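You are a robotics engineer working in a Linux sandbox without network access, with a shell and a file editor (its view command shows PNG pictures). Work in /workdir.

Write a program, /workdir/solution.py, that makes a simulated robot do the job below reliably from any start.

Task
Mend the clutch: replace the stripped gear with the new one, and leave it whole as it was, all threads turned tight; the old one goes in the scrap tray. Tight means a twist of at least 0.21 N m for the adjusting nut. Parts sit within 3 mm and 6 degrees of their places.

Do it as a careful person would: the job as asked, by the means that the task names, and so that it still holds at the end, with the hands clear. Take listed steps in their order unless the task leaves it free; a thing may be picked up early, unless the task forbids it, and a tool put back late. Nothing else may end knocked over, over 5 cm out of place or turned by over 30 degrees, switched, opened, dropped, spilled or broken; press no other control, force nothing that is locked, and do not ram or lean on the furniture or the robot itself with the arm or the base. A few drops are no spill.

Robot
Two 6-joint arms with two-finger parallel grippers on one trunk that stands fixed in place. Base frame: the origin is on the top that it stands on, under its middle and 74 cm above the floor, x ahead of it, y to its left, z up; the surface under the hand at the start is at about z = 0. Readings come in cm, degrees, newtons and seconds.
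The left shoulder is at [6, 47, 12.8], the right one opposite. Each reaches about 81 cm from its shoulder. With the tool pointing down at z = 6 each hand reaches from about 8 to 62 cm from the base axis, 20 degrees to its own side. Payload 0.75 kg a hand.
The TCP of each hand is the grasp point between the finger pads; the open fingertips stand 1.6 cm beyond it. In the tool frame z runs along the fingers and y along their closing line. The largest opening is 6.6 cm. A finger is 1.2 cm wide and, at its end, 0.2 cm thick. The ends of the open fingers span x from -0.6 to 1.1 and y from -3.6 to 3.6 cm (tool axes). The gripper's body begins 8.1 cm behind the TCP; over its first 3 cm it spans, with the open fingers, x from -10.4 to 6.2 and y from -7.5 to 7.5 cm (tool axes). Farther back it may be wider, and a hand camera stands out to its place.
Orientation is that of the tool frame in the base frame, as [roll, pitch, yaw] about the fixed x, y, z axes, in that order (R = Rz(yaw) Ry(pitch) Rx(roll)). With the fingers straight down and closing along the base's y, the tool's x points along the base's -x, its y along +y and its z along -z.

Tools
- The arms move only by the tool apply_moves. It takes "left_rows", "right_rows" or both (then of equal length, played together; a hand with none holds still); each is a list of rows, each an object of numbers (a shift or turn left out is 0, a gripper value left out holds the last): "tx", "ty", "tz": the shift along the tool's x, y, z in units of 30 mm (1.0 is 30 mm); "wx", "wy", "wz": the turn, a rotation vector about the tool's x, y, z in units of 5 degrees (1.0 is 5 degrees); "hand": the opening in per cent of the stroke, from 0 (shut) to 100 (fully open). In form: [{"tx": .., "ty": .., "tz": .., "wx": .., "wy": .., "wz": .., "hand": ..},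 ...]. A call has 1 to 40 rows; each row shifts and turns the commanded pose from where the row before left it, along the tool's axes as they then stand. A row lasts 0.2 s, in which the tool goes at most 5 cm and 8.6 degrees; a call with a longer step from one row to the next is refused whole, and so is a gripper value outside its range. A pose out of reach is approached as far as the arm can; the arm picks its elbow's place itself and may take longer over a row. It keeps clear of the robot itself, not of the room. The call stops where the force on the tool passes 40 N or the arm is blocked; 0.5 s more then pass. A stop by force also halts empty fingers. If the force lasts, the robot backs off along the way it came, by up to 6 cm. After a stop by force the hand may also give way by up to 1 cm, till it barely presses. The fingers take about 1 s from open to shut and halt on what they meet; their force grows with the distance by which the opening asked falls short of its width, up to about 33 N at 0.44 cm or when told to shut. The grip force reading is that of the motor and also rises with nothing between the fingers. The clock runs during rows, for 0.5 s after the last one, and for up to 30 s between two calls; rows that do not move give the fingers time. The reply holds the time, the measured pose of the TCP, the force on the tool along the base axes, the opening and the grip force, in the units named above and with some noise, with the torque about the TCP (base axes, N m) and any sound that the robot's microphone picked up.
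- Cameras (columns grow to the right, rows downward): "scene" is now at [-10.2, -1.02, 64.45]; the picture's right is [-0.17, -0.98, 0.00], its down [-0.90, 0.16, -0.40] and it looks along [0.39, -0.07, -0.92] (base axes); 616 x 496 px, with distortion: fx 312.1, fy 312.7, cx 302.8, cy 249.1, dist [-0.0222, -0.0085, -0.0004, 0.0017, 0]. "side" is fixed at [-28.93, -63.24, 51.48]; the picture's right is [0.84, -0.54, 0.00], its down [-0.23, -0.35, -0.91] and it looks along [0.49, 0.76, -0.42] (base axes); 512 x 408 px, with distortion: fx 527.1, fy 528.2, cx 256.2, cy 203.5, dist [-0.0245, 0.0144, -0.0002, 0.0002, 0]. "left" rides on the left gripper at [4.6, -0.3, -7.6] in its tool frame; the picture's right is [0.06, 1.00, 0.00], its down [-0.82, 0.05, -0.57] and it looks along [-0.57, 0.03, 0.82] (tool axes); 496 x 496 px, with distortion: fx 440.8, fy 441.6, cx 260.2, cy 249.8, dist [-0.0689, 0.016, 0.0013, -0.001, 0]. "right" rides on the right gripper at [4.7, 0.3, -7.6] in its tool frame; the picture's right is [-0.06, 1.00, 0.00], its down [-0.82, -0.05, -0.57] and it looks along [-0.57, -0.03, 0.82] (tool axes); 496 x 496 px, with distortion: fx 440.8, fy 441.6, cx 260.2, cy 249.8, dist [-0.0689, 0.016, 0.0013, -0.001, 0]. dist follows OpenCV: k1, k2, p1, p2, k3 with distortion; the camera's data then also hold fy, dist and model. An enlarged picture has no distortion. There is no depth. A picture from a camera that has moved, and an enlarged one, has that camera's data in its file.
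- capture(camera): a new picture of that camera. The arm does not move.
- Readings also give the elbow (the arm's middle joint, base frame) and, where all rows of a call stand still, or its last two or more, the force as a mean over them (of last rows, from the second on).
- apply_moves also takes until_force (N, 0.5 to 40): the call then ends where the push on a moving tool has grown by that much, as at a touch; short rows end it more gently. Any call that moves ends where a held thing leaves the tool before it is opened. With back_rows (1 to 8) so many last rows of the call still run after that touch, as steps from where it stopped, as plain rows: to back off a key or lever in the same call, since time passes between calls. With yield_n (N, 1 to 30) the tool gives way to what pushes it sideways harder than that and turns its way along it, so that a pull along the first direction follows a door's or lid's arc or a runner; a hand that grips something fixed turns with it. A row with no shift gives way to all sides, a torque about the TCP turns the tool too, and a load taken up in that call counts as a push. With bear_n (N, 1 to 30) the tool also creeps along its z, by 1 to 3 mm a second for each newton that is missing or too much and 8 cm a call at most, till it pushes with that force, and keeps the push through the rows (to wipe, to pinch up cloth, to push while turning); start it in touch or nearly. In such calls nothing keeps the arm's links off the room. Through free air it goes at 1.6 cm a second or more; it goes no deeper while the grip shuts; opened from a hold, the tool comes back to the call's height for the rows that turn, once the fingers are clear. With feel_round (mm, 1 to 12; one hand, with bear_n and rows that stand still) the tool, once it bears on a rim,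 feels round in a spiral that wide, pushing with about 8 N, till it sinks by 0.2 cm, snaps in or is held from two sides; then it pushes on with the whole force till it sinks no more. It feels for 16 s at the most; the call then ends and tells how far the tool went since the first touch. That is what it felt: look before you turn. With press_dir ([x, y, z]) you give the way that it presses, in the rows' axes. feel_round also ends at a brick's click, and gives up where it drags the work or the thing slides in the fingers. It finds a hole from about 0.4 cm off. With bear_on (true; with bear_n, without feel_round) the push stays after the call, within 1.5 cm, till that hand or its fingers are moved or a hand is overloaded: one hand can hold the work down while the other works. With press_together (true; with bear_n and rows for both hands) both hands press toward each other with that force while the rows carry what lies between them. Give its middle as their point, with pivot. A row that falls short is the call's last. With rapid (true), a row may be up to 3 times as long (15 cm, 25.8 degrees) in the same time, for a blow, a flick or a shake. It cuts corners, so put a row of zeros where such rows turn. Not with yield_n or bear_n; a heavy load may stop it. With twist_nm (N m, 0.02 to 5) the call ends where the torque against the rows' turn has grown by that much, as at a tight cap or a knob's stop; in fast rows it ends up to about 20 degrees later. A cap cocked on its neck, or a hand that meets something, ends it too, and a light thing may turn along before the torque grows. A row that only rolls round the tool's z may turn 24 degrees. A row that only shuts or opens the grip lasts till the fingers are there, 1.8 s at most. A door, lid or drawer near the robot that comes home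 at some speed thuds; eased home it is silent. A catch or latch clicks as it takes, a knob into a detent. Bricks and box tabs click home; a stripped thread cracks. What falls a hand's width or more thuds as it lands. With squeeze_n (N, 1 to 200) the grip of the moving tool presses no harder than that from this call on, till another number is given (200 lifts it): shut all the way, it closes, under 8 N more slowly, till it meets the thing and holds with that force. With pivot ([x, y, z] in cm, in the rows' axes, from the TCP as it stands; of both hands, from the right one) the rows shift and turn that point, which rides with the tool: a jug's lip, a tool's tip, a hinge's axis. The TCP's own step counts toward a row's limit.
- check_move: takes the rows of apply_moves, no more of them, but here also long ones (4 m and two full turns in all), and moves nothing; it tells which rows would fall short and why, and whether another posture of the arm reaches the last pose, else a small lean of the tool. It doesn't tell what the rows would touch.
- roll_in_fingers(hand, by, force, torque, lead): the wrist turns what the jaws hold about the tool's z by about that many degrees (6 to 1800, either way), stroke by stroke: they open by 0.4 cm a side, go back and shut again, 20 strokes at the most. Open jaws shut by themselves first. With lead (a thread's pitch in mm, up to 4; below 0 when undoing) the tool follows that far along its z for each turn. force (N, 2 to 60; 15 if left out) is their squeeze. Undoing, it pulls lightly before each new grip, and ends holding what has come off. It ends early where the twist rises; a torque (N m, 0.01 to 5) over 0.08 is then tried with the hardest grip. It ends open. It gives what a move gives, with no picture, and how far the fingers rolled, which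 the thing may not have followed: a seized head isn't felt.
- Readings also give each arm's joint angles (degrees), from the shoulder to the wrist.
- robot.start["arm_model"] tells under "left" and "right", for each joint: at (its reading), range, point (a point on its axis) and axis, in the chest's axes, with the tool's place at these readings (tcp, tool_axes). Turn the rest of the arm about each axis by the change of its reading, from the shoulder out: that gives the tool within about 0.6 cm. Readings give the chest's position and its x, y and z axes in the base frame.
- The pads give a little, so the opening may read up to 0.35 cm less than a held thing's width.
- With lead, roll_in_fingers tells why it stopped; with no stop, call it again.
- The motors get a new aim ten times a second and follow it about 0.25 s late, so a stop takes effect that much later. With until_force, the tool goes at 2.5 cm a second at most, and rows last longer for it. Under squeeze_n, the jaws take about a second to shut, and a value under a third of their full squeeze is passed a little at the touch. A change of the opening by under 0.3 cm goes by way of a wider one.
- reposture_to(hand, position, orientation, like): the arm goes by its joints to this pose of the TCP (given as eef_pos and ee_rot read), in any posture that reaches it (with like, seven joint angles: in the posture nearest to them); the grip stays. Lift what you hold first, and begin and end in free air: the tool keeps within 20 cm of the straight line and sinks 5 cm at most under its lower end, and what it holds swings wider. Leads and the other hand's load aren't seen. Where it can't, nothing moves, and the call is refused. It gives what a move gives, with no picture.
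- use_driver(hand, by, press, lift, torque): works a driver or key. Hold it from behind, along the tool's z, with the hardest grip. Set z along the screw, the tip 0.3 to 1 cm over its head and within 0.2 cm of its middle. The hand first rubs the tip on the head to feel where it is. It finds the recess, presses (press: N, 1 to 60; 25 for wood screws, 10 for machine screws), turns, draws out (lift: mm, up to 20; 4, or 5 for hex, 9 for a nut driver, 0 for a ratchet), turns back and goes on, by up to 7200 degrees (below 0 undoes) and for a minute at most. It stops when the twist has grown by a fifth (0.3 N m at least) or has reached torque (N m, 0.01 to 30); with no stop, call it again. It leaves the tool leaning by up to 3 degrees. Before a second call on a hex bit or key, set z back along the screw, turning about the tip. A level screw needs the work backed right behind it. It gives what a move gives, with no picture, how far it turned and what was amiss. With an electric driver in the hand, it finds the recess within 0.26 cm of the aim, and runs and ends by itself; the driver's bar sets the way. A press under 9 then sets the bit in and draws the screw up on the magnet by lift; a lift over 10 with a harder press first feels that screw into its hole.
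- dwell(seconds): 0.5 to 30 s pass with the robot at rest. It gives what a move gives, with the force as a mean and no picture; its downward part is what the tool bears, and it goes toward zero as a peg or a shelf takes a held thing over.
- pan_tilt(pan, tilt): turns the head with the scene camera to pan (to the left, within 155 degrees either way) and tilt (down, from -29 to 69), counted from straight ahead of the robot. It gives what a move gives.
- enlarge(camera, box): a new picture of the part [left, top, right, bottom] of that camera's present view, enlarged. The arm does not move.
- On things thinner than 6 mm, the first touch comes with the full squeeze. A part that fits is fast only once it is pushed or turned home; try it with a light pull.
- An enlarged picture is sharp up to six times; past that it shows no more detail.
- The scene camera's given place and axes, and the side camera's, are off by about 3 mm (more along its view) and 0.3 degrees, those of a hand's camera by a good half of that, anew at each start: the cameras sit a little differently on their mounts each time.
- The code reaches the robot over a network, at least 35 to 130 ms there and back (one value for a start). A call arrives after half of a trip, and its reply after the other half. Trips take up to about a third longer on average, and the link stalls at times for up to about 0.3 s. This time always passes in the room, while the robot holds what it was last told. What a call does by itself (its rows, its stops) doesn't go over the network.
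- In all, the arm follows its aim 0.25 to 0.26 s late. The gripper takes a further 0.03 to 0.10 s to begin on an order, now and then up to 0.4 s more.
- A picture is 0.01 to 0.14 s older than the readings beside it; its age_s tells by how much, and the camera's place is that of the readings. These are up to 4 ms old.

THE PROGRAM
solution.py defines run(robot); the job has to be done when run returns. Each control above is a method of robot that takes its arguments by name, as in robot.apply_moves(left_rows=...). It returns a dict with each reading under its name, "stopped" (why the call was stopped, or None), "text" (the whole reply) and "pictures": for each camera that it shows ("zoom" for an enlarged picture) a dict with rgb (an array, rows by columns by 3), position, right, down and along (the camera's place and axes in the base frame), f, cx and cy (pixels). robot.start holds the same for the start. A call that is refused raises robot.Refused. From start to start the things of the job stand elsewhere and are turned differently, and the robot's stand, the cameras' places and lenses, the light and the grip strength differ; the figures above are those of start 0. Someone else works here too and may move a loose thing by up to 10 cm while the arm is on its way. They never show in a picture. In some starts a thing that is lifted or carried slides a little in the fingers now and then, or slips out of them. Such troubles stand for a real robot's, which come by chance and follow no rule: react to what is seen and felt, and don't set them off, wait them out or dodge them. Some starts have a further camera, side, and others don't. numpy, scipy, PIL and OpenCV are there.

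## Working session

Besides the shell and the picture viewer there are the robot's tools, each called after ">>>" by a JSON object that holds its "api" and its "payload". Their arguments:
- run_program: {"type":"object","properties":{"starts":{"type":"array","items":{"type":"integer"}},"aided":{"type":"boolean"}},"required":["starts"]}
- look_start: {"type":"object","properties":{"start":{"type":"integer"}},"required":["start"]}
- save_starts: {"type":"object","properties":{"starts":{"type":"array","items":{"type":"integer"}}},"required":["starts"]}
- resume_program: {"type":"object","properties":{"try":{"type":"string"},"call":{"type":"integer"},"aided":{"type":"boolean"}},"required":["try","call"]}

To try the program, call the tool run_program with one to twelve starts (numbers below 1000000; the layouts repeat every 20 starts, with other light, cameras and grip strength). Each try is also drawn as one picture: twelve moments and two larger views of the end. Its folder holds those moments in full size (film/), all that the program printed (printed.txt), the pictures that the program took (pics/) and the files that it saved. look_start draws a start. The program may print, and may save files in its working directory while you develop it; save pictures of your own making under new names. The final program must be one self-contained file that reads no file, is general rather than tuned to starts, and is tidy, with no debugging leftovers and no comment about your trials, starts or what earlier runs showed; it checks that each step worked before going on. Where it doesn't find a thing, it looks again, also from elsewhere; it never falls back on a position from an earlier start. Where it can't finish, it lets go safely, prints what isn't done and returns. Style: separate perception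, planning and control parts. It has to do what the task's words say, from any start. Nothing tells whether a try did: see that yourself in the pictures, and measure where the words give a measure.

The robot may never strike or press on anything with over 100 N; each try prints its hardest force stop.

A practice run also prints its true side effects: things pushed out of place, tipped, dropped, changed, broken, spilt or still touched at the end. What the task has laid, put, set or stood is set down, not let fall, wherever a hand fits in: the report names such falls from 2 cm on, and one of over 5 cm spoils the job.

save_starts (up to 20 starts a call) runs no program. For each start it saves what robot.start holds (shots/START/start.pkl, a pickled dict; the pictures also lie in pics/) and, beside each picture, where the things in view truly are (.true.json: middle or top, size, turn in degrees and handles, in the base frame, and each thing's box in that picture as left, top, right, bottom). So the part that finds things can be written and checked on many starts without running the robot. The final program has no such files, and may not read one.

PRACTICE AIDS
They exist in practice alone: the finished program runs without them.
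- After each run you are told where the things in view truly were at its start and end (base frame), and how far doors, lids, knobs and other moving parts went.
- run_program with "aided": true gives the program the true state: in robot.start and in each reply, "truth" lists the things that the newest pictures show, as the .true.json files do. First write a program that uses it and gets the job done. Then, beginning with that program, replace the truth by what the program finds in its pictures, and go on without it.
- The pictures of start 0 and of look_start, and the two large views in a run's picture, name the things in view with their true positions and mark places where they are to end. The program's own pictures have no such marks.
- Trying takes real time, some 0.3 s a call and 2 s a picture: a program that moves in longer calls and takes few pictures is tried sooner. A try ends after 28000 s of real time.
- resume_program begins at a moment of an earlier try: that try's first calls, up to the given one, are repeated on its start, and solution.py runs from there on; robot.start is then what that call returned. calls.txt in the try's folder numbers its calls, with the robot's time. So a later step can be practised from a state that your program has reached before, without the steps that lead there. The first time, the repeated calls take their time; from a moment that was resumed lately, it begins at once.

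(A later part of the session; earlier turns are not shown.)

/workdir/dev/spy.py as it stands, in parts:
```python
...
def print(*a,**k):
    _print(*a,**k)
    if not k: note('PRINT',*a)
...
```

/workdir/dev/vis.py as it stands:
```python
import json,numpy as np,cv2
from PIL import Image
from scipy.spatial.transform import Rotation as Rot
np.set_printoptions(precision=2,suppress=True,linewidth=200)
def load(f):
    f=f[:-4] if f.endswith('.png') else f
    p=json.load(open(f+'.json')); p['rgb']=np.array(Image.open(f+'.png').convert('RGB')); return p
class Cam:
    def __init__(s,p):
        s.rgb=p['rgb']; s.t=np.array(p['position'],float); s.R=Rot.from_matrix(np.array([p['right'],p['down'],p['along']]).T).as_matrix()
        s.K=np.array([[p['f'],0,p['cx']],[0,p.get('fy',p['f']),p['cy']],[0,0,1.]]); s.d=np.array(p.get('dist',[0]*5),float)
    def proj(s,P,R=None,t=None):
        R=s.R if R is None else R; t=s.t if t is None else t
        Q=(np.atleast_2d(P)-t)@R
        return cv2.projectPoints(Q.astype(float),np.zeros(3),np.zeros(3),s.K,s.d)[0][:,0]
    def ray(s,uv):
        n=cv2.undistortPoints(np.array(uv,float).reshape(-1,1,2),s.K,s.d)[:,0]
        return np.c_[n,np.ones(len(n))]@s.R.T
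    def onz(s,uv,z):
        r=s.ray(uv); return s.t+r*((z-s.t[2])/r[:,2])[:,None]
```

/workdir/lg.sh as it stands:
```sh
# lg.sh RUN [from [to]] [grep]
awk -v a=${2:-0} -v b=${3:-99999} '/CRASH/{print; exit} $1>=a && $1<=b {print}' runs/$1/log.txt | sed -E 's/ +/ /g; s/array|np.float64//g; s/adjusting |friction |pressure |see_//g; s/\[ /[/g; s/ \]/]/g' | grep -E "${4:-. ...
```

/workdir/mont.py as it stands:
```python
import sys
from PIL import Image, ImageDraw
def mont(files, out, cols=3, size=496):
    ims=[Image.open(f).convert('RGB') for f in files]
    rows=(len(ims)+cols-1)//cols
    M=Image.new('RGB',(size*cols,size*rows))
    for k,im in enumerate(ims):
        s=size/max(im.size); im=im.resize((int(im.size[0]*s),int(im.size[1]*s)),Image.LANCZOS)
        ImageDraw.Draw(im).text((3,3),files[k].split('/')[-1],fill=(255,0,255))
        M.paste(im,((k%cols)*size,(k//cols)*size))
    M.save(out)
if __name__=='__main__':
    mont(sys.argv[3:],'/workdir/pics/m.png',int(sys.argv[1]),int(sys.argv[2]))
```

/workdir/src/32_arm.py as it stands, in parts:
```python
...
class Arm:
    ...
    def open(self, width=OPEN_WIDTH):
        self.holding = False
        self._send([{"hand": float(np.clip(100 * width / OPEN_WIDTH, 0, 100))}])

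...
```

>>> {"api": "run_program", "payload": {"starts": [68,32,33,34,35,36,37,38], "aided": true}}

```text
start 68: the program ran to its end; ended at 1153 s after 655 calls; force stops 0; side effects: none; picture: runs/026_start68/film.png
truly, at the start (base frame, cm): new gear middle [24.0, 27.2, 2.4], turned -90.0 degrees; friction disc middle [19.5, 2.0, 7.6], turned -90.0 degrees; pressure plate middle [19.5, 2.0, 8.5], turned -90.0 degrees; clutch spring middle [19.5, 2.0, 10.1], turned -90.0 degrees; adjusting nut middle [19.5, 2.0, 11.8], turned -90.0 degrees; stripped gear middle [19.5, 2.0, 6.7], turned -90.0 degrees; scrap tray top [22.7, -21.5, 0.4], turned -65.0 degrees; clutch leaflet middle [45.1, -1.9, 13.3], turned -86.0 degrees; peg board middle [19.5, 23.0, 1.1], turned -90.0 degrees; gearbox stand middle [19.5, 2.0, 6.1], turned -90.0 degrees; scrap tray middle [22.7, -21.5, 1.4], turned -65.0 degrees
truly, at the end (base frame, cm): new gear middle [20.4, 3.6, 6.7], turned -94.0 degrees; friction disc middle [20.4, 3.6, 7.6], turned -81.0 degrees; pressure plate middle [20.4, 3.6, 8.5], turned -141.0 degrees; clutch spring middle [20.5, 3.6, 10.1], turned -113.0 degrees; adjusting nut middle [20.4, 3.7, 11.8], turned 153.0 degrees; stripped gear middle [22.8, -21.1, 1.1], turned -77.0 degrees; scrap tray top [22.7, -21.5, 0.4], turned -65.0 degrees; scrap tray middle [22.7, -21.5, 1.4], turned -65.0 degrees; peg board middle [19.5, 23.0, 1.1], turned -90.0 degrees
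The clutch is mended, its nut is tight and the stripped gear is in the tray.

start 32: the program ran to its end; ended at 1212 s after 675 calls; force stops 0; side effects: none; picture: runs/026_start32/film.png
truly, at the start (base frame, cm): new gear middle [31.3, 11.2, 1.5], turned 36.0 degrees; friction disc middle [24.5, 7.0, 7.6], turned -90.0 degrees; pressure plate middle [24.5, 7.0, 8.5], turned -90.0 degrees; clutch spring middle [24.5, 7.0, 10.1], turned -90.0 degrees; adjusting nut middle [24.5, 7.0, 11.8], turned -90.0 degrees; stripped gear middle [24.5, 7.0, 6.7], turned -90.0 degrees; scrap tray top [25.5, -18.3, 0.4], turned -97.0 degrees; clutch leaflet middle [49.4, 5.2, 13.3], turned -91.0 degrees; scrap tray middle [25.5, -18.3, 1.4], turned -97.0 degrees; peg board middle [28.4, 27.0, 1.1], turned -91.0 degrees; gearbox stand middle [24.5, 7.0, 6.1], turned -90.0 degrees
truly, at the end (base frame, cm): new gear middle [24.5, 7.0, 6.7], turned 92.0 degrees; friction disc middle [24.4, 7.0, 7.6], turned -93.0 degrees; pressure plate middle [24.5, 7.0, 8.5], turned -90.0 degrees; clutch spring middle [24.5, 7.0, 10.1], turned -69.0 degrees; adjusting nut middle [24.4, 7.1, 11.8], turned 131.0 degrees; stripped gear middle [25.3, -18.2, 1.1], turned -121.0 degrees; scrap tray top [25.5, -18.3, 0.4], turned -97.0 degrees; peg board middle [28.4, 27.0, 1.1], turned -91.0 degrees; scrap tray middle [25.5, -18.3, 1.4], turned -97.0 degrees; gearbox stand middle [24.4, 7.1, 6.1], turned -91.0 degrees
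friction disc: it slipped out of the fingers
The clutch is mended, its nut is tight and the stripped gear is in the tray.

start 33: the program ran to its end; ended at 1125 s after 637 calls; force stops 0; side effects: none; picture: runs/026_start33/film.png
truly, at the start (base frame, cm): new gear middle [16.2, 3.4, 2.1], turned 73.0 degrees; friction disc middle [19.5, -3.0, 7.6], turned -90.0 degrees; pressure plate middle [19.5, -3.0, 8.5], turned -90.0 degrees; clutch spring middle [19.5, -3.0, 10.1], turned -90.0 degrees; adjusting nut middle [19.5, -3.0, 11.8], turned -90.0 degrees; stripped gear middle [19.5, -3.0, 6.7], turned -90.0 degrees; scrap tray top [18.6, -23.0, 0.4], turned -86.0 degrees; clutch leaflet middle [45.3, 0.7, 13.3], turned -93.0 degrees; gearbox stand middle [19.5, -3.0, 6.1], turned -90.0 degrees; scrap tray middle [18.6, -23.0, 1.4], turned -86.0 degrees; peg board middle [20.4, 18.8, 1.1], turned -92.0 degrees
truly, at the end (base frame, cm): new gear middle [19.5, -3.0, 6.7], turned -2.0 degrees; friction disc middle [19.5, -3.0, 7.6], turned -91.0 degrees; pressure plate middle [19.5, -3.0, 8.5], turned -91.0 degrees; clutch spring middle [19.5, -3.1, 10.1], turned 70.0 degrees; adjusting nut middle [19.5, -3.0, 11.8], turned 157.0 degrees; stripped gear middle [18.9, -22.8, 1.1], turned -90.0 degrees; scrap tray top [18.6, -23.0, 0.4], turned -86.0 degrees; scrap tray middle [18.6, -23.0, 1.4], turned -86.0 degrees; peg board middle [20.4, 18.8, 1.1], turned -92.0 degrees
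The clutch is mended, its nut is tight and the stripped gear is in the tray.

start 34: the program ran to its end; ended at 538 s after 287 calls; force stops 0; side effects: none; picture: runs/026_start34/film.png
truly, at the start (base frame, cm): new gear middle [31.3, 8.0, 1.5], turned 97.0 degrees; friction disc middle [24.5, 7.0, 7.6], turned -90.0 degrees; pressure plate middle [24.5, 7.0, 8.5], turned -90.0 degrees; clutch spring middle [24.5, 7.0, 10.1], turned -90.0 degrees; adjusting nut middle [24.5, 7.0, 11.8], turned -90.0 degrees; stripped gear middle [24.5, 7.0, 6.7], turned -90.0 degrees; scrap tray top [22.2, -12.5, 0.4], turned -53.0 degrees; clutch leaflet middle [50.3, 17.8, 13.3], turned -88.0 degrees; gearbox stand middle [24.5, 7.0, 6.1], turned -90.0 degrees; peg board middle [26.4, 28.3, 1.1], turned -80.0 degrees; scrap tray middle [22.2, -12.5, 1.4], turned -53.0 degrees
truly, at the end (base frame, cm): new gear middle [31.6, 8.2, 1.4], turned 96.0 degrees; friction disc middle [27.3, 26.5, 1.1], turned -89.0 degrees; pressure plate middle [15.6, 15.5, 0.6], turned -89.0 degrees; clutch spring middle [32.7, 15.4, 1.0], turned -88.0 degrees; adjusting nut middle [16.2, 8.5, 0.7], turned 45.0 degrees; stripped gear middle [24.7, 7.1, 6.7], turned -89.0 degrees; scrap tray top [22.2, -12.5, 0.4], turned -53.0 degrees; peg board middle [26.4, 28.3, 1.1], turned -80.0 degrees; clutch leaflet middle [50.3, 17.8, 13.3], turned -88.0 degrees; scrap tray middle [22.2, -12.5, 1.4], turned -53.0 degrees; gearbox stand middle [24.6, 7.1, 6.1], turned -89.0 degrees
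stripped gear: it sticks on the shaft
stripped gear: the right hand cannot reach [24.  7. 21.]
stripped gear: the right hand cannot reach [24.  7. 21.]
stripped gear: the right hand cannot reach [24.  7. 21.]
stripped gear: the right hand cannot reach [24.  7. 21.]
stripped gear: the right hand cannot reach [24.  7. 21.]
stripped gear: the right hand cannot reach [24.  7. 21.]
stripped gear: the right hand cannot reach [24.  7. 21.]
stripped gear: the right hand cannot reach [24.  7. 21.]
stripped gear: the right hand cannot reach [24.  7. 21.]
stripped gear: the right hand cannot reach [24.  7. 21.]
stripped gear: the right hand cannot reach [24.  7. 21.]
Stopped: the right hand cannot reach [24.  7. 21.]. Not done: scrap the stripped gear, fit the new gear, fit the friction disc, fit the pressure plate, fit the spring, fit and tighten the adjusting nut, check on the stripped gear.

start 35: the program ran to its end; ended at 1263 s after 718 calls; force stops 0; side effects: none; picture: runs/026_start35/film.png
truly, at the start (base frame, cm): new gear middle [19.0, 27.2, 2.4], turned -90.0 degrees; friction disc middle [14.5, 2.0, 7.6], turned -90.0 degrees; pressure plate middle [14.5, 2.0, 8.5], turned -90.0 degrees; clutch spring middle [14.5, 2.0, 10.1], turned -90.0 degrees; adjusting nut middle [14.5, 2.0, 11.8], turned -90.0 degrees; stripped gear middle [14.5, 2.0, 6.7], turned -90.0 degrees; scrap tray top [15.1, -21.5, 0.4], turned -99.0 degrees; clutch leaflet middle [39.9, -1.8, 13.3], turned -92.0 degrees; peg board middle [14.5, 23.0, 1.1], turned -90.0 degrees; scrap tray middle [15.1, -21.5, 1.4], turned -99.0 degrees; gearbox stand middle [14.5, 2.0, 6.1], turned -90.0 degrees
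truly, at the end (base frame, cm): new gear middle [14.2, 2.4, 6.7], turned -94.0 degrees; friction disc middle [14.2, 2.4, 7.6], turned 100.0 degrees; pressure plate middle [14.3, 2.4, 8.5], turned -74.0 degrees; clutch spring middle [14.3, 2.4, 10.1], turned -163.0 degrees; adjusting nut middle [14.2, 2.4, 11.8], turned 145.0 degrees; stripped gear middle [15.1, -21.1, 1.1], turned -90.0 degrees; scrap tray top [15.1, -21.5, 0.4], turned -99.0 degrees; scrap tray middle [15.1, -21.5, 1.4], turned -99.0 degrees; peg board middle [14.5, 23.0, 1.1], turned -90.0 degrees
pressure plate: it slipped out of the fingers
spring: it needs a better grip
spring: it needs a better grip
The clutch is mended, its nut is tight and the stripped gear is in the tray.

start 36: the program ran to its end; ended at 1187 s after 674 calls; force stops 0; side effects: none; picture: runs/026_start36/film.png
truly, at the start (base frame, cm): new gear middle [38.2, 24.3, 0.7], turned -11.0 degrees; friction disc middle [24.5, -3.0, 7.6], turned -90.0 degrees; pressure plate middle [24.5, -3.0, 8.5], turned -90.0 degrees; clutch spring middle [24.5, -3.0, 10.1], turned -90.0 degrees; adjusting nut middle [24.5, -3.0, 11.8], turned -90.0 degrees; stripped gear middle [24.5, -3.0, 6.7], turned -90.0 degrees; scrap tray top [21.8, -23.0, 0.4], turned -89.0 degrees; clutch leaflet middle [49.7, -3.9, 13.3], turned -93.0 degrees; scrap tray middle [21.8, -23.0, 1.4], turned -89.0 degrees; gearbox stand middle [24.5, -3.0, 6.1], turned -90.0 degrees; peg board middle [24.5, 18.0, 1.1], turned -90.0 degrees
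truly, at the end (base frame, cm): new gear middle [24.8, -2.5, 6.7], turned -11.0 degrees; friction disc middle [24.8, -2.4, 7.6], turned -85.0 degrees; pressure plate middle [24.8, -2.5, 8.5], turned -86.0 degrees; clutch spring middle [24.8, -2.5, 10.1], turned 96.0 degrees; adjusting nut middle [24.8, -2.5, 11.8], turned -34.0 degrees; stripped gear middle [21.6, -22.7, 1.1], turned -85.0 degrees; scrap tray top [21.8, -23.0, 0.4], turned -89.0 degrees; scrap tray middle [21.8, -23.0, 1.4], turned -89.0 degrees; peg board middle [24.5, 18.0, 1.1], turned -90.0 degrees
The clutch is mended, its nut is tight and the stripped gear is in the tray.

start 37: the program ran to its end; ended at 567 s after 265 calls; force stops 0; side effects: none; picture: runs/026_start37/film.png
truly, at the start (base frame, cm): new gear middle [15.1, 12.3, 2.1], turned 30.0 degrees; friction disc middle [14.5, 7.0, 7.6], turned -90.0 degrees; pressure plate middle [14.5, 7.0, 8.5], turned -90.0 degrees; clutch spring middle [14.5, 7.0, 10.1], turned -90.0 degrees; adjusting nut middle [14.5, 7.0, 11.8], turned -90.0 degrees; stripped gear middle [14.5, 7.0, 6.7], turned -90.0 degrees; scrap tray top [13.5, -13.7, 0.4], turned -94.0 degrees; clutch leaflet middle [40.1, 10.9, 13.3], turned -93.0 degrees; peg board middle [17.0, 28.3, 1.1], turned -100.0 degrees; gearbox stand middle [14.5, 7.0, 6.1], turned -90.0 degrees
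truly, at the end (base frame, cm): new gear middle [15.1, 12.3, 2.1], turned 30.0 degrees; friction disc middle [14.5, 7.0, 7.6], turned -90.0 degrees; pressure plate middle [14.5, 7.0, 8.5], turned -90.0 degrees; clutch spring middle [14.5, 7.0, 10.1], turned -90.0 degrees; adjusting nut middle [14.5, 7.0, 11.8], turned -90.0 degrees; stripped gear middle [14.5, 7.0, 6.7], turned -90.0 degrees; scrap tray top [13.5, -13.7, 0.4], turned -94.0 degrees; peg board middle [17.0, 28.3, 1.1], turned -100.0 degrees; clutch leaflet middle [40.1, 10.9, 13.3], turned -93.0 degrees; scrap tray middle [13.5, -13.7, 1.4], turned -94.0 degrees
new gear: the right hand's camera does not make out the stand
new gear: the right hand's camera does not make out the stand
new gear: the right hand's camera does not make out the stand
new gear: the right hand's camera does not make out the stand
new gear: the right hand's camera does not make out the stand
new gear: the right hand's camera does not make out the stand
new gear: the right hand's camera does not make out the stand
new gear: the right hand's camera does not make out the stand
new gear: the right hand's camera does not make out the stand
new gear: the right hand's camera does not make out the stand
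new gear: the right hand's camera does not make out the stand
new gear: the right hand's camera does not make out the stand
Stopped: too many setbacks with the new gear. Not done: find the new gear, take off the adjusting nut, take off the spring, take off the pressure plate, take off the friction disc, scrap the stripped gear, fit the new gear, fit the friction disc, fit the pressure plate, fit the spring, fit and tighten the adjusting nut, check on the stripped gear.

start 38: the program ran to its end; ended at 1148 s after 638 calls; force stops 0; side effects: none; picture: runs/026_start38/film.png
truly, at the start (base frame, cm): new gear middle [14.5, 13.4, 2.1], turned 56.0 degrees; friction disc middle [14.5, 7.0, 7.6], turned -90.0 degrees; pressure plate middle [14.5, 7.0, 8.5], turned -90.0 degrees; clutch spring middle [14.5, 7.0, 10.1], turned -90.0 degrees; adjusting nut middle [14.5, 7.0, 11.8], turned -90.0 degrees; stripped gear middle [14.5, 7.0, 6.7], turned -90.0 degrees; scrap tray top [21.4, -16.0, 0.4], turned -97.0 degrees; clutch leaflet middle [40.2, 8.5, 13.3], turned -87.0 degrees; peg board middle [14.5, 28.0, 1.1], turned -90.0 degrees; scrap tray middle [21.4, -16.0, 1.4], turned -97.0 degrees
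truly, at the end (base frame, cm): new gear middle [14.3, 6.7, 6.7], turned -3.0 degrees; friction disc middle [14.2, 6.7, 7.6], turned -91.0 degrees; pressure plate middle [14.2, 6.7, 8.5], turned -78.0 degrees; clutch spring middle [14.2, 6.7, 10.1], turned -87.0 degrees; adjusting nut middle [14.2, 6.8, 11.8], turned -51.0 degrees; stripped gear middle [20.8, -16.0, 1.1], turned -88.0 degrees; scrap tray top [21.4, -16.0, 0.4], turned -97.0 degrees; peg board middle [14.5, 28.0, 1.1], turned -90.0 degrees; scrap tray middle [21.4, -16.0, 1.4], turned -97.0 degrees; clutch leaflet middle [40.2, 8.5, 13.3], turned -87.0 degrees
The clutch is mended, its nut is tight and the stripped gear is in the tray.
```

```bash
cd /workdir && sh lg.sh 026_start34 0 32 'cal'; sh lg.sh 026_start34 262 290 | head -40; echo; sh lg.sh 026_start37 0 50 | head -30; cat src/22_stand.py
```

```text
 8 22 cal 5 True [0.29 0.07 -0.26 0.32 -1.86 1.64 -0.52 -0.33 -0.12 0.01 -0.01 -0.21]
 10 28 cal 4 True [0.43 0.07 0.12 0.53 -2.22 1.93 -0.29 -0.43 0.06 0.01 -0.01 -0.21]
 12 33 cal 5 True [0.59 -0.14 0.33 0.53 -2.21 2.01 -0.12 -0.38 0. 0.02 -0.01 -0.21]
 15 48 cal 5 True [1.42 0.24 -0.25 -2.8 -2.44 2.09 -0.81 -0.28 -0.15 -0. -0.09 -0.25]
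 17 53 cal 4 True [0.38 0.62 -0.5 -2.59 -2.67 1.08 -1.54 -0.28 -0.01 0. -0.09 -0.25]
 19 59 cal 5 True [0.42 0.49 -0.3 -2.58 -2.76 1.17 -1.5 -0.31 0.03 0. -0.09 -0.25]
 262 503 PRINT stripped gear: it sticks on the shaft
 263 504 wait -0.02 6.61
 264 505 PRINT stripped gear: the right hand cannot reach [24. 7. 21.]
 265 506 wait -0.02 6.61
 266 507 PRINT stripped gear: the right hand cannot reach [24. 7. 21.]
 267 509 wait 0.0 6.61
 268 510 PRINT stripped gear: the right hand cannot reach [24. 7. 21.]
 269 511 wait 0.0 6.61
 270 512 PRINT stripped gear: the right hand cannot reach [24. 7. 21.]
 271 513 wait 0.01 6.61
 272 514 PRINT stripped gear: the right hand cannot reach [24. 7. 21.]
 273 516 wait 0.02 6.61
 274 516 PRINT stripped gear: the right hand cannot reach [24. 7. 21.]
 275 518 wait -0.02 6.61
 276 519 PRINT stripped gear: the right hand cannot reach [24. 7. 21.]
 277 520 wait -0.06 6.61
 278 521 PRINT stripped gear: the right hand cannot reach [24. 7. 21.]
 279 522 wait -0.03 6.61
 280 523 PRINT stripped gear: the right hand cannot reach [24. 7. 21.]
 281 525 wait 0.0 6.61
 282 526 PRINT stripped gear: the right hand cannot reach [24. 7. 21.]
 283 527 wait -0.04 6.61
 284 528 PRINT stripped gear: the right hand cannot reach [24. 7. 21.]
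 285 529 wait -0.03 6.61
 286 530 PRINT Stopped: the right hand cannot reach [24. 7. 21.]. Not done: scrap the stripped gear, fit the new gear, fit the disc, fit the plate, fit the spring, f
 287 538 END

 18 41 PRINT new gear: the right hand's camera does not make out the stand
 19 42 wait 0.03 6.6
 40 87 PRINT new gear: the right hand's camera does not make out the stand
 41 89 wait -0.01 6.6
# ---- the stand and the fingers: the marks that the arms are calibrated on ----

STAND_SCREWS = np.array([[x, y, 1.52] for x in (-4.0, 4.0) for y in (-6.5, 6.5)])
SCREW_RADIUS = 0.29
SHAFT_TOP = 12.2
NUT_TOP = 12.5


def circle(count):
    angles = (np.arange(count) + 0.5) * 2 * np.pi / count
    return np.stack([np.cos(angles), np.sin(angles), 0 * angles], 1)


def fit_spot(view, image, centre, radius, pixel):
    """Middle of a round level mark that is darker in image than its ground, or None."""
    rim = view.project(centre + radius * circle(32)) - view.project(centre)
    reach, normals = np.linalg.norm(rim, axis=1), unit(rim)
    design = np.c_[normals, reach]
    pixel, size = np.array(pixel, float), 1.0
    shares = np.linspace(0.6, 1.45, 35)
    for _ in range(4):
        values = sample(image, pixel + rim[:, None] * (shares * size)[:, None])
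        slope = np.maximum(np.gradient(values, axis=1), 0) ** 2 + 1e-12
        found = (slope @ shares) / slope.sum(1) * size * reach
        x, _ = solve(lambda x: (design @ x - found) / 0.2, [0, 0, size],
                     np.array([0, 0, 1.0]), np.diag([0.1, 0.1, 10.0]), rounds=1)
        pixel, size = pixel + x[:2], x[2]
    rise = values[:, -4:].mean(1) - values[:, :4].mean(1)
    scatter = np.percentile(np.abs(design @ x - found), 85)
    clear = np.percentile(rise, 10) > max(6.0, 0.3 * np.median(rise))
    if clear and 0.8 < size < 1.25 and scatter < 0.3 + 0.05 * reach.mean() \
            and view.shows(pixel, 1.5 * reach.max()):
        return pixel
    return None


def spot_response(image, radius):
    """How much darker than all of its surroundings a spot of that radius is."""
    core = cv2.GaussianBlur(image, (0, 0), 0.45 * radius)
    ground = cv2.GaussianBlur(image, (0, 0), 0.25 * radius)
    around = [np.roll(ground, np.rint(1.7 * radius * d[:2]).astype(int), (0, 1)) for d in circle(8)]
    return np.min(around, 0) - core


def peak_near(response, pixel, reach):
    low = np.clip(np.rint(pixel - reach).astype(int), 0, np.array(response.shape[::-1]) - 1)
    high = np.maximum(np.rint(pixel + reach).astype(int) + 1, low + 1)
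    window = response[low[1]:high[1], low[0]:high[0]]
    return low + np.array(np.unravel_index(window.argmax(), window.shape)[::-1], float)


def see_screws(view, stand, shift=(0.0, 0.0), sweep=0):
    """(point, pixel) pairs of the stand's corner screws, sought within sweep pixels."""
    image = view.smooth[..., 2] - view.smooth[..., 0]
    points = stand.apply(STAND_SCREWS)
    pixels = view.project(points) + shift
    response = spot_response(image, SCREW_RADIUS * view.scale(stand.p))
    if sweep:
        near = cv2.dilate(np.maximum(response, 0), np.ones((17, 17), np.uint8))
        steps = np.mgrid[-sweep:sweep + 1:2, -sweep:sweep + 1:2].reshape(2, -1).T
        votes = sample(near, pixels + steps[:, None]).sum(1)
        pixels = pixels + steps[votes > 0.98 * votes.max()].mean(0) if votes.max() > 0 else pixels
    marks = [(point, fit_spot(view, image, point, SCREW_RADIUS, peak_near(response, pixel, 11)))
             for point, pixel in zip(points, pixels) if view.shows(pixel)]
    return [mark for mark in marks if mark[1] is not None]


def see_stand(view, stand):
    """Where the stand is now, judged by its screws; or None."""
    def moved(x):
        return stand @ upright([x[0], x[1], 0], x[2])

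    for sweep, least in ((0, 2), (40, 3)):
        marks = see_screws(view, stand, sweep=sweep)
        if len(marks) < least:
            continue
        points, pixels = map(np.array, zip(*marks))
        points = stand.inverse().apply(points)

        def residuals(x):
            return (view.project(moved(x).apply(points)) - pixels).ravel()

        x, _ = solve(residuals, np.zeros(3), np.zeros(3), np.eye(3) * 1e-3)
        if np.abs(residuals(x)).max() < 2.0:
            return moved(x)
    return None


def see_nut_bore(view, stand, reach):
    """The (point, pixel) pair of the bore of the nut on the shaft, as a list of one or none."""
    top = stand.p + UP * NUT_TOP
    radius = 0.42 * view.scale(top)
    image = view.smooth[..., 0] - view.smooth[..., 1]
    pixel = peak_near(spot_response(image, radius), view.project(top), reach)
    pixel = fit_spot(view, image, top, 0.42, pixel)
    return [] if pixel is None else [(top, pixel)]


TIP_Z = 1.57
TIP = np.array([0.3, 0.0, TIP_Z])


def finger_outline(width):
    """Points on the edges of both fingertips, in tool axes, and points just ahead of them."""
    y = width / 2 - 0.016
    edges = [([0.79, y + 0.23, TIP_Z], [0.181, 0.51, -1], np.linspace(0.15, 1.5, 10), -1),
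             ([0.79, y, TIP_Z], [-0.977, 0, 0], np.linspace(0.2, 0.8, 8), 1),
             ([-0.187, y, TIP_Z], [-0.368, 0.104, -1], np.linspace(0.15, 2.0, 10), 1)]
    points, ahead = [], []
    for side in (-1, 1):
        for origin, way, spans, sense in edges:
            points.append((origin + np.outer(spans, way)) * [1, side, 1])
            ahead.append((origin + np.outer(spans - 0.01 * sense * side, way)) * [1, side, 1])
    return np.vstack(points), np.vstack(ahead)


def see_mount_offset(view, mount, width):
    """How far a hand camera sits from its given place, judged by the open fingers; or None."""
    points, ahead = finger_outline(width)
    grey = view.smooth.mean(2)
    offset = np.zeros(3)
    for reach in (26, 8, 3):
        pixels = view.project(points - offset, mount)
        normals = normals_of(pixels, view.project(ahead - offset, mount))
        found, strength = strongest(*edge_profiles(grey, pixels, normals, reach))
        goal = (pixels * normals).sum(1) + found

        def residuals(x):
            return ((view.project(points - x, mount) * normals).sum(1) - goal)[strength > 6] / 0.4

        offset, _ = solve(residuals, offset, np.zeros(3), np.eye(3) / 0.3 ** 2)
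    return offset if np.sum(np.abs(residuals(offset)) < 2.5) > 0.7 * len(points) else None
```

```bash
cd /workdir && ls runs/026_start37/pics | head -24; python3 mont.py 3 420 $(ls runs/026_start37/pics/*right.png | head -7 | tail -6); sh lg.sh 026_start34 238 263
```

```text
000_left.json
000_left.png
000_right.json
000_right.png
000_scene.json
000_scene.png
000_side.json
000_side.png
004_scene.json
004_scene.png
005_scene.json
005_scene.png
006_scene.json
006_scene.png
007_scene.json
007_scene.png
010_right.json
010_right.png
013_right.json
013_right.png
016_right.json
016_right.png
018_right.json
018_right.png
 239 451 spot disc 2.06 [27.02 26.56 0.8] [27.3, 26.5, 1.1]
 239 451 loose disc [27.02 26.56 0.8] axis [-0. -0. 1.] ERR [-0.28 0.06 -0.05] tilt 0
 239 451 TAKE stripped gear
 242 466 see on_shaft stripped gear [24.63 7.1 6.] lean [0. -0.01] moved [0.01 0.01 0.] ERR [0.03 0. 0.] tilt 0
 245 472 see approach stripped gear [24.62 7.12 6.02] lean [-0.01 -0.02] moved [-0.01 0.01 0.01] ERR [0.02 0.02 0.02] tilt 0
 254 488 settle 5 [0.02 -0.01 -0.15]
 255 489 shut [24.68 7.19 8.14] lean [8.69 5.13] q6 42 F [0.4 -1.2 0.5] Tz 0.01 w 5.65 32.9
 256 492 touch [24.71 7.18 9.63] lean [8.73 4.88] q6 42 F [1.3 1.3 -1.8] Tz 0.02 w 5.65 miss [0.04 -0.01 -0.2]
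 257 494 touch [24.7 7.17 11.38] lean [8.83 4.92] q6 42 F [2.6 7.1 -0.3] Tz -0.03 w 5.65 miss [0.02 -0.02 -0.14]
 258 496 touch [24.69 7.17 13.38] lean [8.9 5.2] q6 41 F [2.6 6.8 1.4] Tz -0.05 w 5.65 miss [0.01 -0.02 0.17]
 259 498 touch [24.72 7.12 15.76] lean [9.12 5.62] q6 41 F [-2.9 -10.4 -4.5] Tz -0.01 w 5.65 miss [0.04 -0.07 0.86]
 262 503 PRINT stripped gear: it sticks on the shaft
 263 504 wait -0.02 6.61
```

View /workdir/pics/m.png

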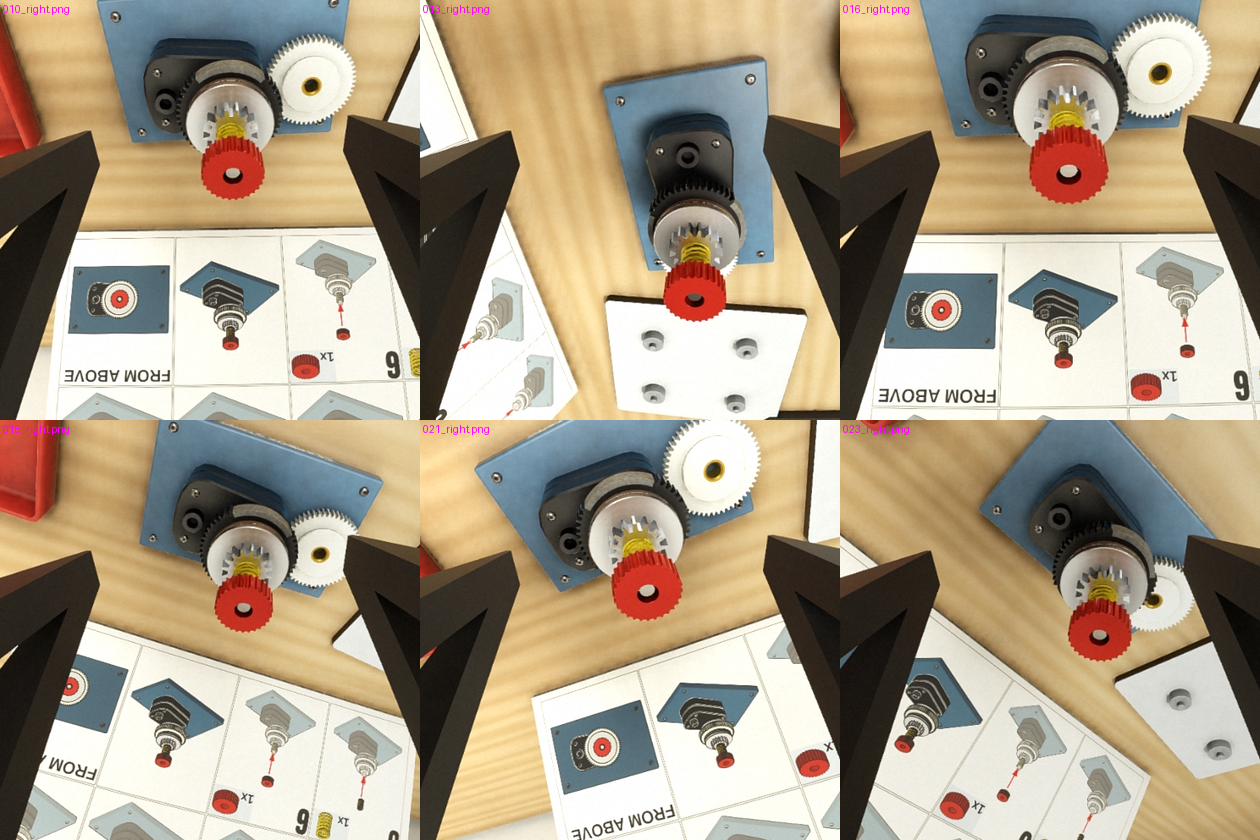

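```bash
cd /workdir && cat > dev/c9.py <<'E'
import sys,glob,re,numpy as np
# true nut xy per stroke (from ERR logs), per phase
for d in sorted(glob.glob('/workdir/runs/'+sys.argv[1])):
    ph=None; out={}
    for l in open(d+'/log.txt'):
        if 'UNSCREW' in l: ph='U'
        elif 'TIGHTEN' in l: ph='T'
        elif 'see_nut' in l and 'ERR' in l:
            v=[np.array(x.split(),float) for x in re.findall(r'\[([^\]]*)\]',l)]
            out.setdefault(ph,[]).append((v[0]-v[-1])[:2])
    s=d.split('/')[-1]
    for k,v in out.items():
        v=np.array(v); st=np.linalg.norm(np.diff(v,axis=0),axis=1)
        s+='  %s %s %s'%(k,np.round(v[-1]-v[0],1),''.join(str(min(9,int(round(x*10)))) for x in st))
    print(s)
E
python3 dev/c9.py '02[356]_*'; sh lg.sh 026_start35 0 9999 'PRINT|TAKE|MOUNT|PARK|#|spring' | sed -n 1,200p | grep -n -A45 'slipped' | cut -c1-150 | tail -42
```

```text
023_start22  U [0. 0.] 000000000100001  T [0. 0.] 00100000010000
023_start24  U [0. 0.] 000000000000000  T [ 0.  -0.1] 00000000001000
023_start25  U [0. 0.] 0000000000000000
023_start26  U [0. 0.] 0000000000000000  T [ 0.1 -0.1] 00000000000100
023_start48  U [0. 0.] 0000000000000000  T [0. 0.] 00000000000000
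023_start68  U [0.9 1. ] 0001011221001300  T [0. 0.] 00000000000000
025_start25  U [0. 0.] 0000000000000000  T [0.  0.1] 00000010000000
025_start27  U [0. 0.] 000000000000000  T [ 0.  -0.1] 00000000000001
025_start29  U [0. 0.] 000000000000000  T [0. 0.] 00000000000000
025_start30  U [ 0.  -0.1] 0000000000000010  T [0. 0.] 00000001000100
025_start31  U [0. 0.] 000000000000000  T [ 0. -0.] 00000000000000
025_start68  U [0.7 0.8] 0000303110101011
026_start32  U [0.  0.1] 000000000000001  T [-0.1  0.1] 00000001000000
026_start33  U [0. 0.] 000000000000000  T [0. 0.] 00000000000000
026_start34  U [0.2 0.1] 000000010000001
026_start35  U [0.1 0.1] 0000100000000000  T [-0.4  0.3] 00000101001110
026_start36  U [0.5 0.5] 001401000001000  T [-0.2  0. ] 000000001010000
026_start37
026_start38  U [-0.3 -0.2] 000000040000000  T [-0. -0.] 00000000000000
026_start68  U [1.3 1.5] 0012413231103001  T [-0.4  0.3] 00000001001101
16- 249 442 PARK plate
17- 262 456 TAKE disc
18- 275 484 PARK disc
19- 288 509 TAKE stripped gear
20- 321 576 TAKE new gear
21- 331 594 MOUNT new gear
22- 347 624 TAKE disc
23- 360 653 MOUNT disc
24- 380 691 TAKE plate
25- 392 713 MOUNT plate
26- 409 744 TAKE spring
27- 412 750 spot spring 1.30 [26.53 14.97 -0.] [27.3, 14.9, 1.0]
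28- 412 750 spot spring 1.79 [26.52 15.03 -0.] [27.3, 14.9, 1.0]
29- 412 750 loose spring [25.88 14.7 0.75] axis [0.89 0.45 0.] ERR [-0.53 0.25 -0.25] tilt 0
30- 415 760 see approach spring [25.75 14.47 0.75] lean [51.96 24.14] moved [-0.13 -0.23 -0.] ERR [-0.65 -0.01 -0.25] tilt 0
31- 423 773 MOUNT spring
32- 423 773 PARK spring
33- 424 773 see held spring [27.77 15.1 2.27] lean [-52.01 -24.05] moved [0.09 -0.01 0.] ERR [-0.54 -0.02 -0.33] tilt 0
34- 428 784 see held spring [29.92 28.89 1.42] lean [-16.52 -8.85] moved [0.01 0.09 -0.41] ERR [-1.17 0.04 -0.94] tilt 80
35- 434 793 PRINT spring: it needs a better grip
36- 438 799 TAKE spring
37- 441 806 spot spring 1.30 [29.68 29.66 0.] [30.9, 29.4, 0.7]
38- 441 806 spot spring 1.15 [29.83 29.65 -0.] [30.9, 29.4, 0.7]
39- 441 806 loose spring [29.08 28.94 0.75] axis [0.83 0.56 0.] ERR [-0.99 0.09 0.05] tilt 90
40- 444 815 see approach spring [29.26 29.08 0.75] lean [48.78 30.06] moved [0.19 0.15 -0.] ERR [-0.79 0.21 0.05] tilt 90
41- 452 827 MOUNT spring
42- 452 827 PARK spring
43- 453 827 see held spring [29.37 28.98 2.48] lean [49.63 28.62] moved [-0.16 0.01 -0.] ERR [-0.86 0.28 0.08] tilt 90
44- 457 837 see held spring None TRUE [30.7, 28.6, 2.7] tilt 1
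45- 463 846 PRINT spring: it needs a better grip
46- 467 852 TAKE spring
47- 470 859 spot spring 1.87 [29.7 28.77 0.] [30.7, 28.6, 1.0]
48- 470 859 loose spring [29.7 28.77 -0.] axis [0. 0. 1.] ERR [-1. 0.17 -0.] tilt 0
49- 473 863 see approach spring [29.72 28.75 -0.01] lean [0.01 0.02] moved [0.02 -0.02 -0.01] ERR [-0.98 0.15 -0.01] tilt 0
50- 479 873 MOUNT spring
51- 482 881 see held spring [11.88 2.07 13.56] lean [-1.68 -1.06] moved [0.15 0.04 -0.18] ERR [-0.54 -0.05 0.06] tilt 1
52- 485 884 see held spring [14.28 2.02 13.15] lean [-0.56 -0.45] moved [-0.01 0. 0.] ERR [-0.53 -0.08 0.05] tilt 1
53- 497 905 see on_shaft spring [14.16 2.02 9.1] lean [-0. -0.] moved [0.08 -0.04 0.] ERR [-0.44 0.02 0.] tilt 0
54- 497 905 TAKE nut
55- 509 931 MOUNT nut
56- 665 1184 # apply_moves stopped in row 3 (left hand): the torque grew by the amount asked; the commanded pose is now the measured one []
57- 718 1263 PRINT The clutch is mended, its nut is tight and the stripped gear is in the tray.
```

```bash
cd /workdir && cat dev/ld.py dev/sh.py && python3 dev/sh.py 026_start35:412 026_start35:415 026_start35:470; grep -h 'spot spring' runs/02[3-6]_*/log.txt | awk '{print $5}' | sort | tr '\n' ' '; echo; grep -h 'spot adjusting' runs/02[356]_start[2-4]*/log.txt | awk '{print $6}' | sort | tr '\n' ' '
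```

```text
import sys,glob,json,pickle,time; sys.path.insert(0,'dev')
from vis import load
for f in sorted(glob.glob('src/*.py')): exec(compile(open(f).read(),f,'exec'))
np.set_printoptions(precision=2,suppress=True,linewidth=200)
def kept(d):
    v=View(dict(rgb=d['rgb'],position=d['p'],right=d['R'][:,0],down=d['R'][:,1],along=d['R'][:,2],f=d['focal'][0],fy=d['focal'][1],cx=d['middle'][0]+.5,cy=d['middle'][1]+.5,dist=d['dist'])); v.d=d; return v
def sheet(ims,cols=4,size=400,out='pics/m.png',labels=None):
    rows=(len(ims)+cols-1)//cols; M=np.zeros((rows*size,cols*size,3),np.uint8)
    for k,im in enumerate(ims):
        s=size/max(im.shape[:2]); im=cv2.resize(np.clip(im,0,255).astype(np.uint8),None,fx=s,fy=s,interpolation=cv2.INTER_AREA if s<1 else cv2.INTER_CUBIC)[:size,:size].copy()
        if labels: cv2.putText(im,str(labels[k]),(3,13),0,0.45,(255,0,255),1)
        M[(k//cols)*size:(k//cols)*size+im.shape[0],(k%cols)*size:(k%cols)*size+im.shape[1]]=im
    cv2.imwrite(out,M[...,::-1])

PARTS={'nut':NUT,'spring':SPRING,'pressure':PLATE,'disc':DISC,'stripped':OLD_GEAR,'new':NEW_GEAR}
def tru(d,key):
    t=[v for k,v in d['truth'].items() if key in k][0]; return np.array(t['centre'])-UP*PARTS[key].height/2,t['tilt']
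def overlay(v,part,pose,size=400,marg=1.35):
    c=v.project(pose.apply([0,0,part.height/2])); h=max(part.radius,1.1)*v.scale(pose.p)*marg; s=size/(2*h)
    M=np.array([[s,0,-s*(c[0]-h)],[0,s,-s*(c[1]-h)]]); im=cv2.warpAffine(v.rgb,M,(size,size),flags=cv2.INTER_CUBIC).clip(0,255).astype(np.uint8)
    y=unit(np.cross(pose.axis,v.pose.p-pose.p)); x=np.cross(y,pose.axis)
    for e in part.edges:
        for a in np.radians(np.linspace(*e.arc,30)):
            p=(v.project(pose.p+pose.axis*e.z+e.radius*(x*np.cos(a)+y*np.sin(a)))-c+h)*s
            cv2.circle(im,tuple(int(round(k*4)) for k in p),5,(0,255,255),-1,cv2.LINE_AA,2)
    return im

BYNAME={p.name:p for p in PARTS.values()}
def samples(pattern,kind='part',part=None):
    for f in sorted(glob.glob(f'runs/{pattern}/pics.pkl')):
        for d in pickle.load(open(f,'rb')):
            if d.get('kind')==kind and (part is None or part in d['part']):
                d['run']=f.split('/')[1]; yield d
def view_of(d):
    return kept(dict(d,rgb=cv2.imdecode(d['png'],1)))
# python3 dev/sh.py RUN:n[:kind] ...  -> pics/m.png with guess (red) / result (cyan) overlays
exec(open('dev/ld.py').read())
ims=[];L=[]
def draw(im,v,part,pose,col):
    for z in (0,part.height):
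        for p in v.project(pose.apply(part.radius*circle(30)+z*UP)): cv2.circle(im,tuple(int(k) for k in p),1,col,-1)
for a in sys.argv[1:]:
    r,n,*k=a.split(':')
    d=[d for d in pickle.load(open(f'runs/{r}/pics.pkl','rb')) if d.get('n')==int(n) and 'png' in d][-1]
    v=view_of(d); im=v.rgb.clip(0,255).astype(np.uint8).copy()
    if 'part' in d:
        if d.get('guess'): draw(im,v,BYNAME[d['part']],Pose(*d['guess']),(255,0,0))
        if d.get('got'): draw(im,v,BYNAME[d['part']],Pose(*d['got']),(0,255,255))
    ims.append(im);L.append(a+' cam %s'%v.pose.p.round())
sheet(ims,min(len(ims),3),430,labels=L)
0.04 0.05 0.06 0.07 0.08 0.09 0.10 0.11 0.33 0.44 1.15 1.30 1.30 1.79 1.87 1.96 1.97 1.98 1.98 1.98 1.98 1.99 1.99 1.99 1.99 1.99 1.99 1.99 2.00 2.00 2.00 2.00 2.00 2.00 2.00 2.00 2.01 2.01 2.01 2.01 2.01 2.03 2.04 2.04 2.04 2.04 2.05 2.05 2.86 2.93 3.00 3.00 3.01 3.03 
1.72 1.77 1.78 1.80 1.82 1.82 1.82 1.82 1.83 1.84 1.85 1.85 1.85 1.86 1.86 1.86 1.86 1.86 1.86 1.87 1.87 1.87 1.87 1.88 1.88 1.89 1.89 1.90 1.91 1.91 
```

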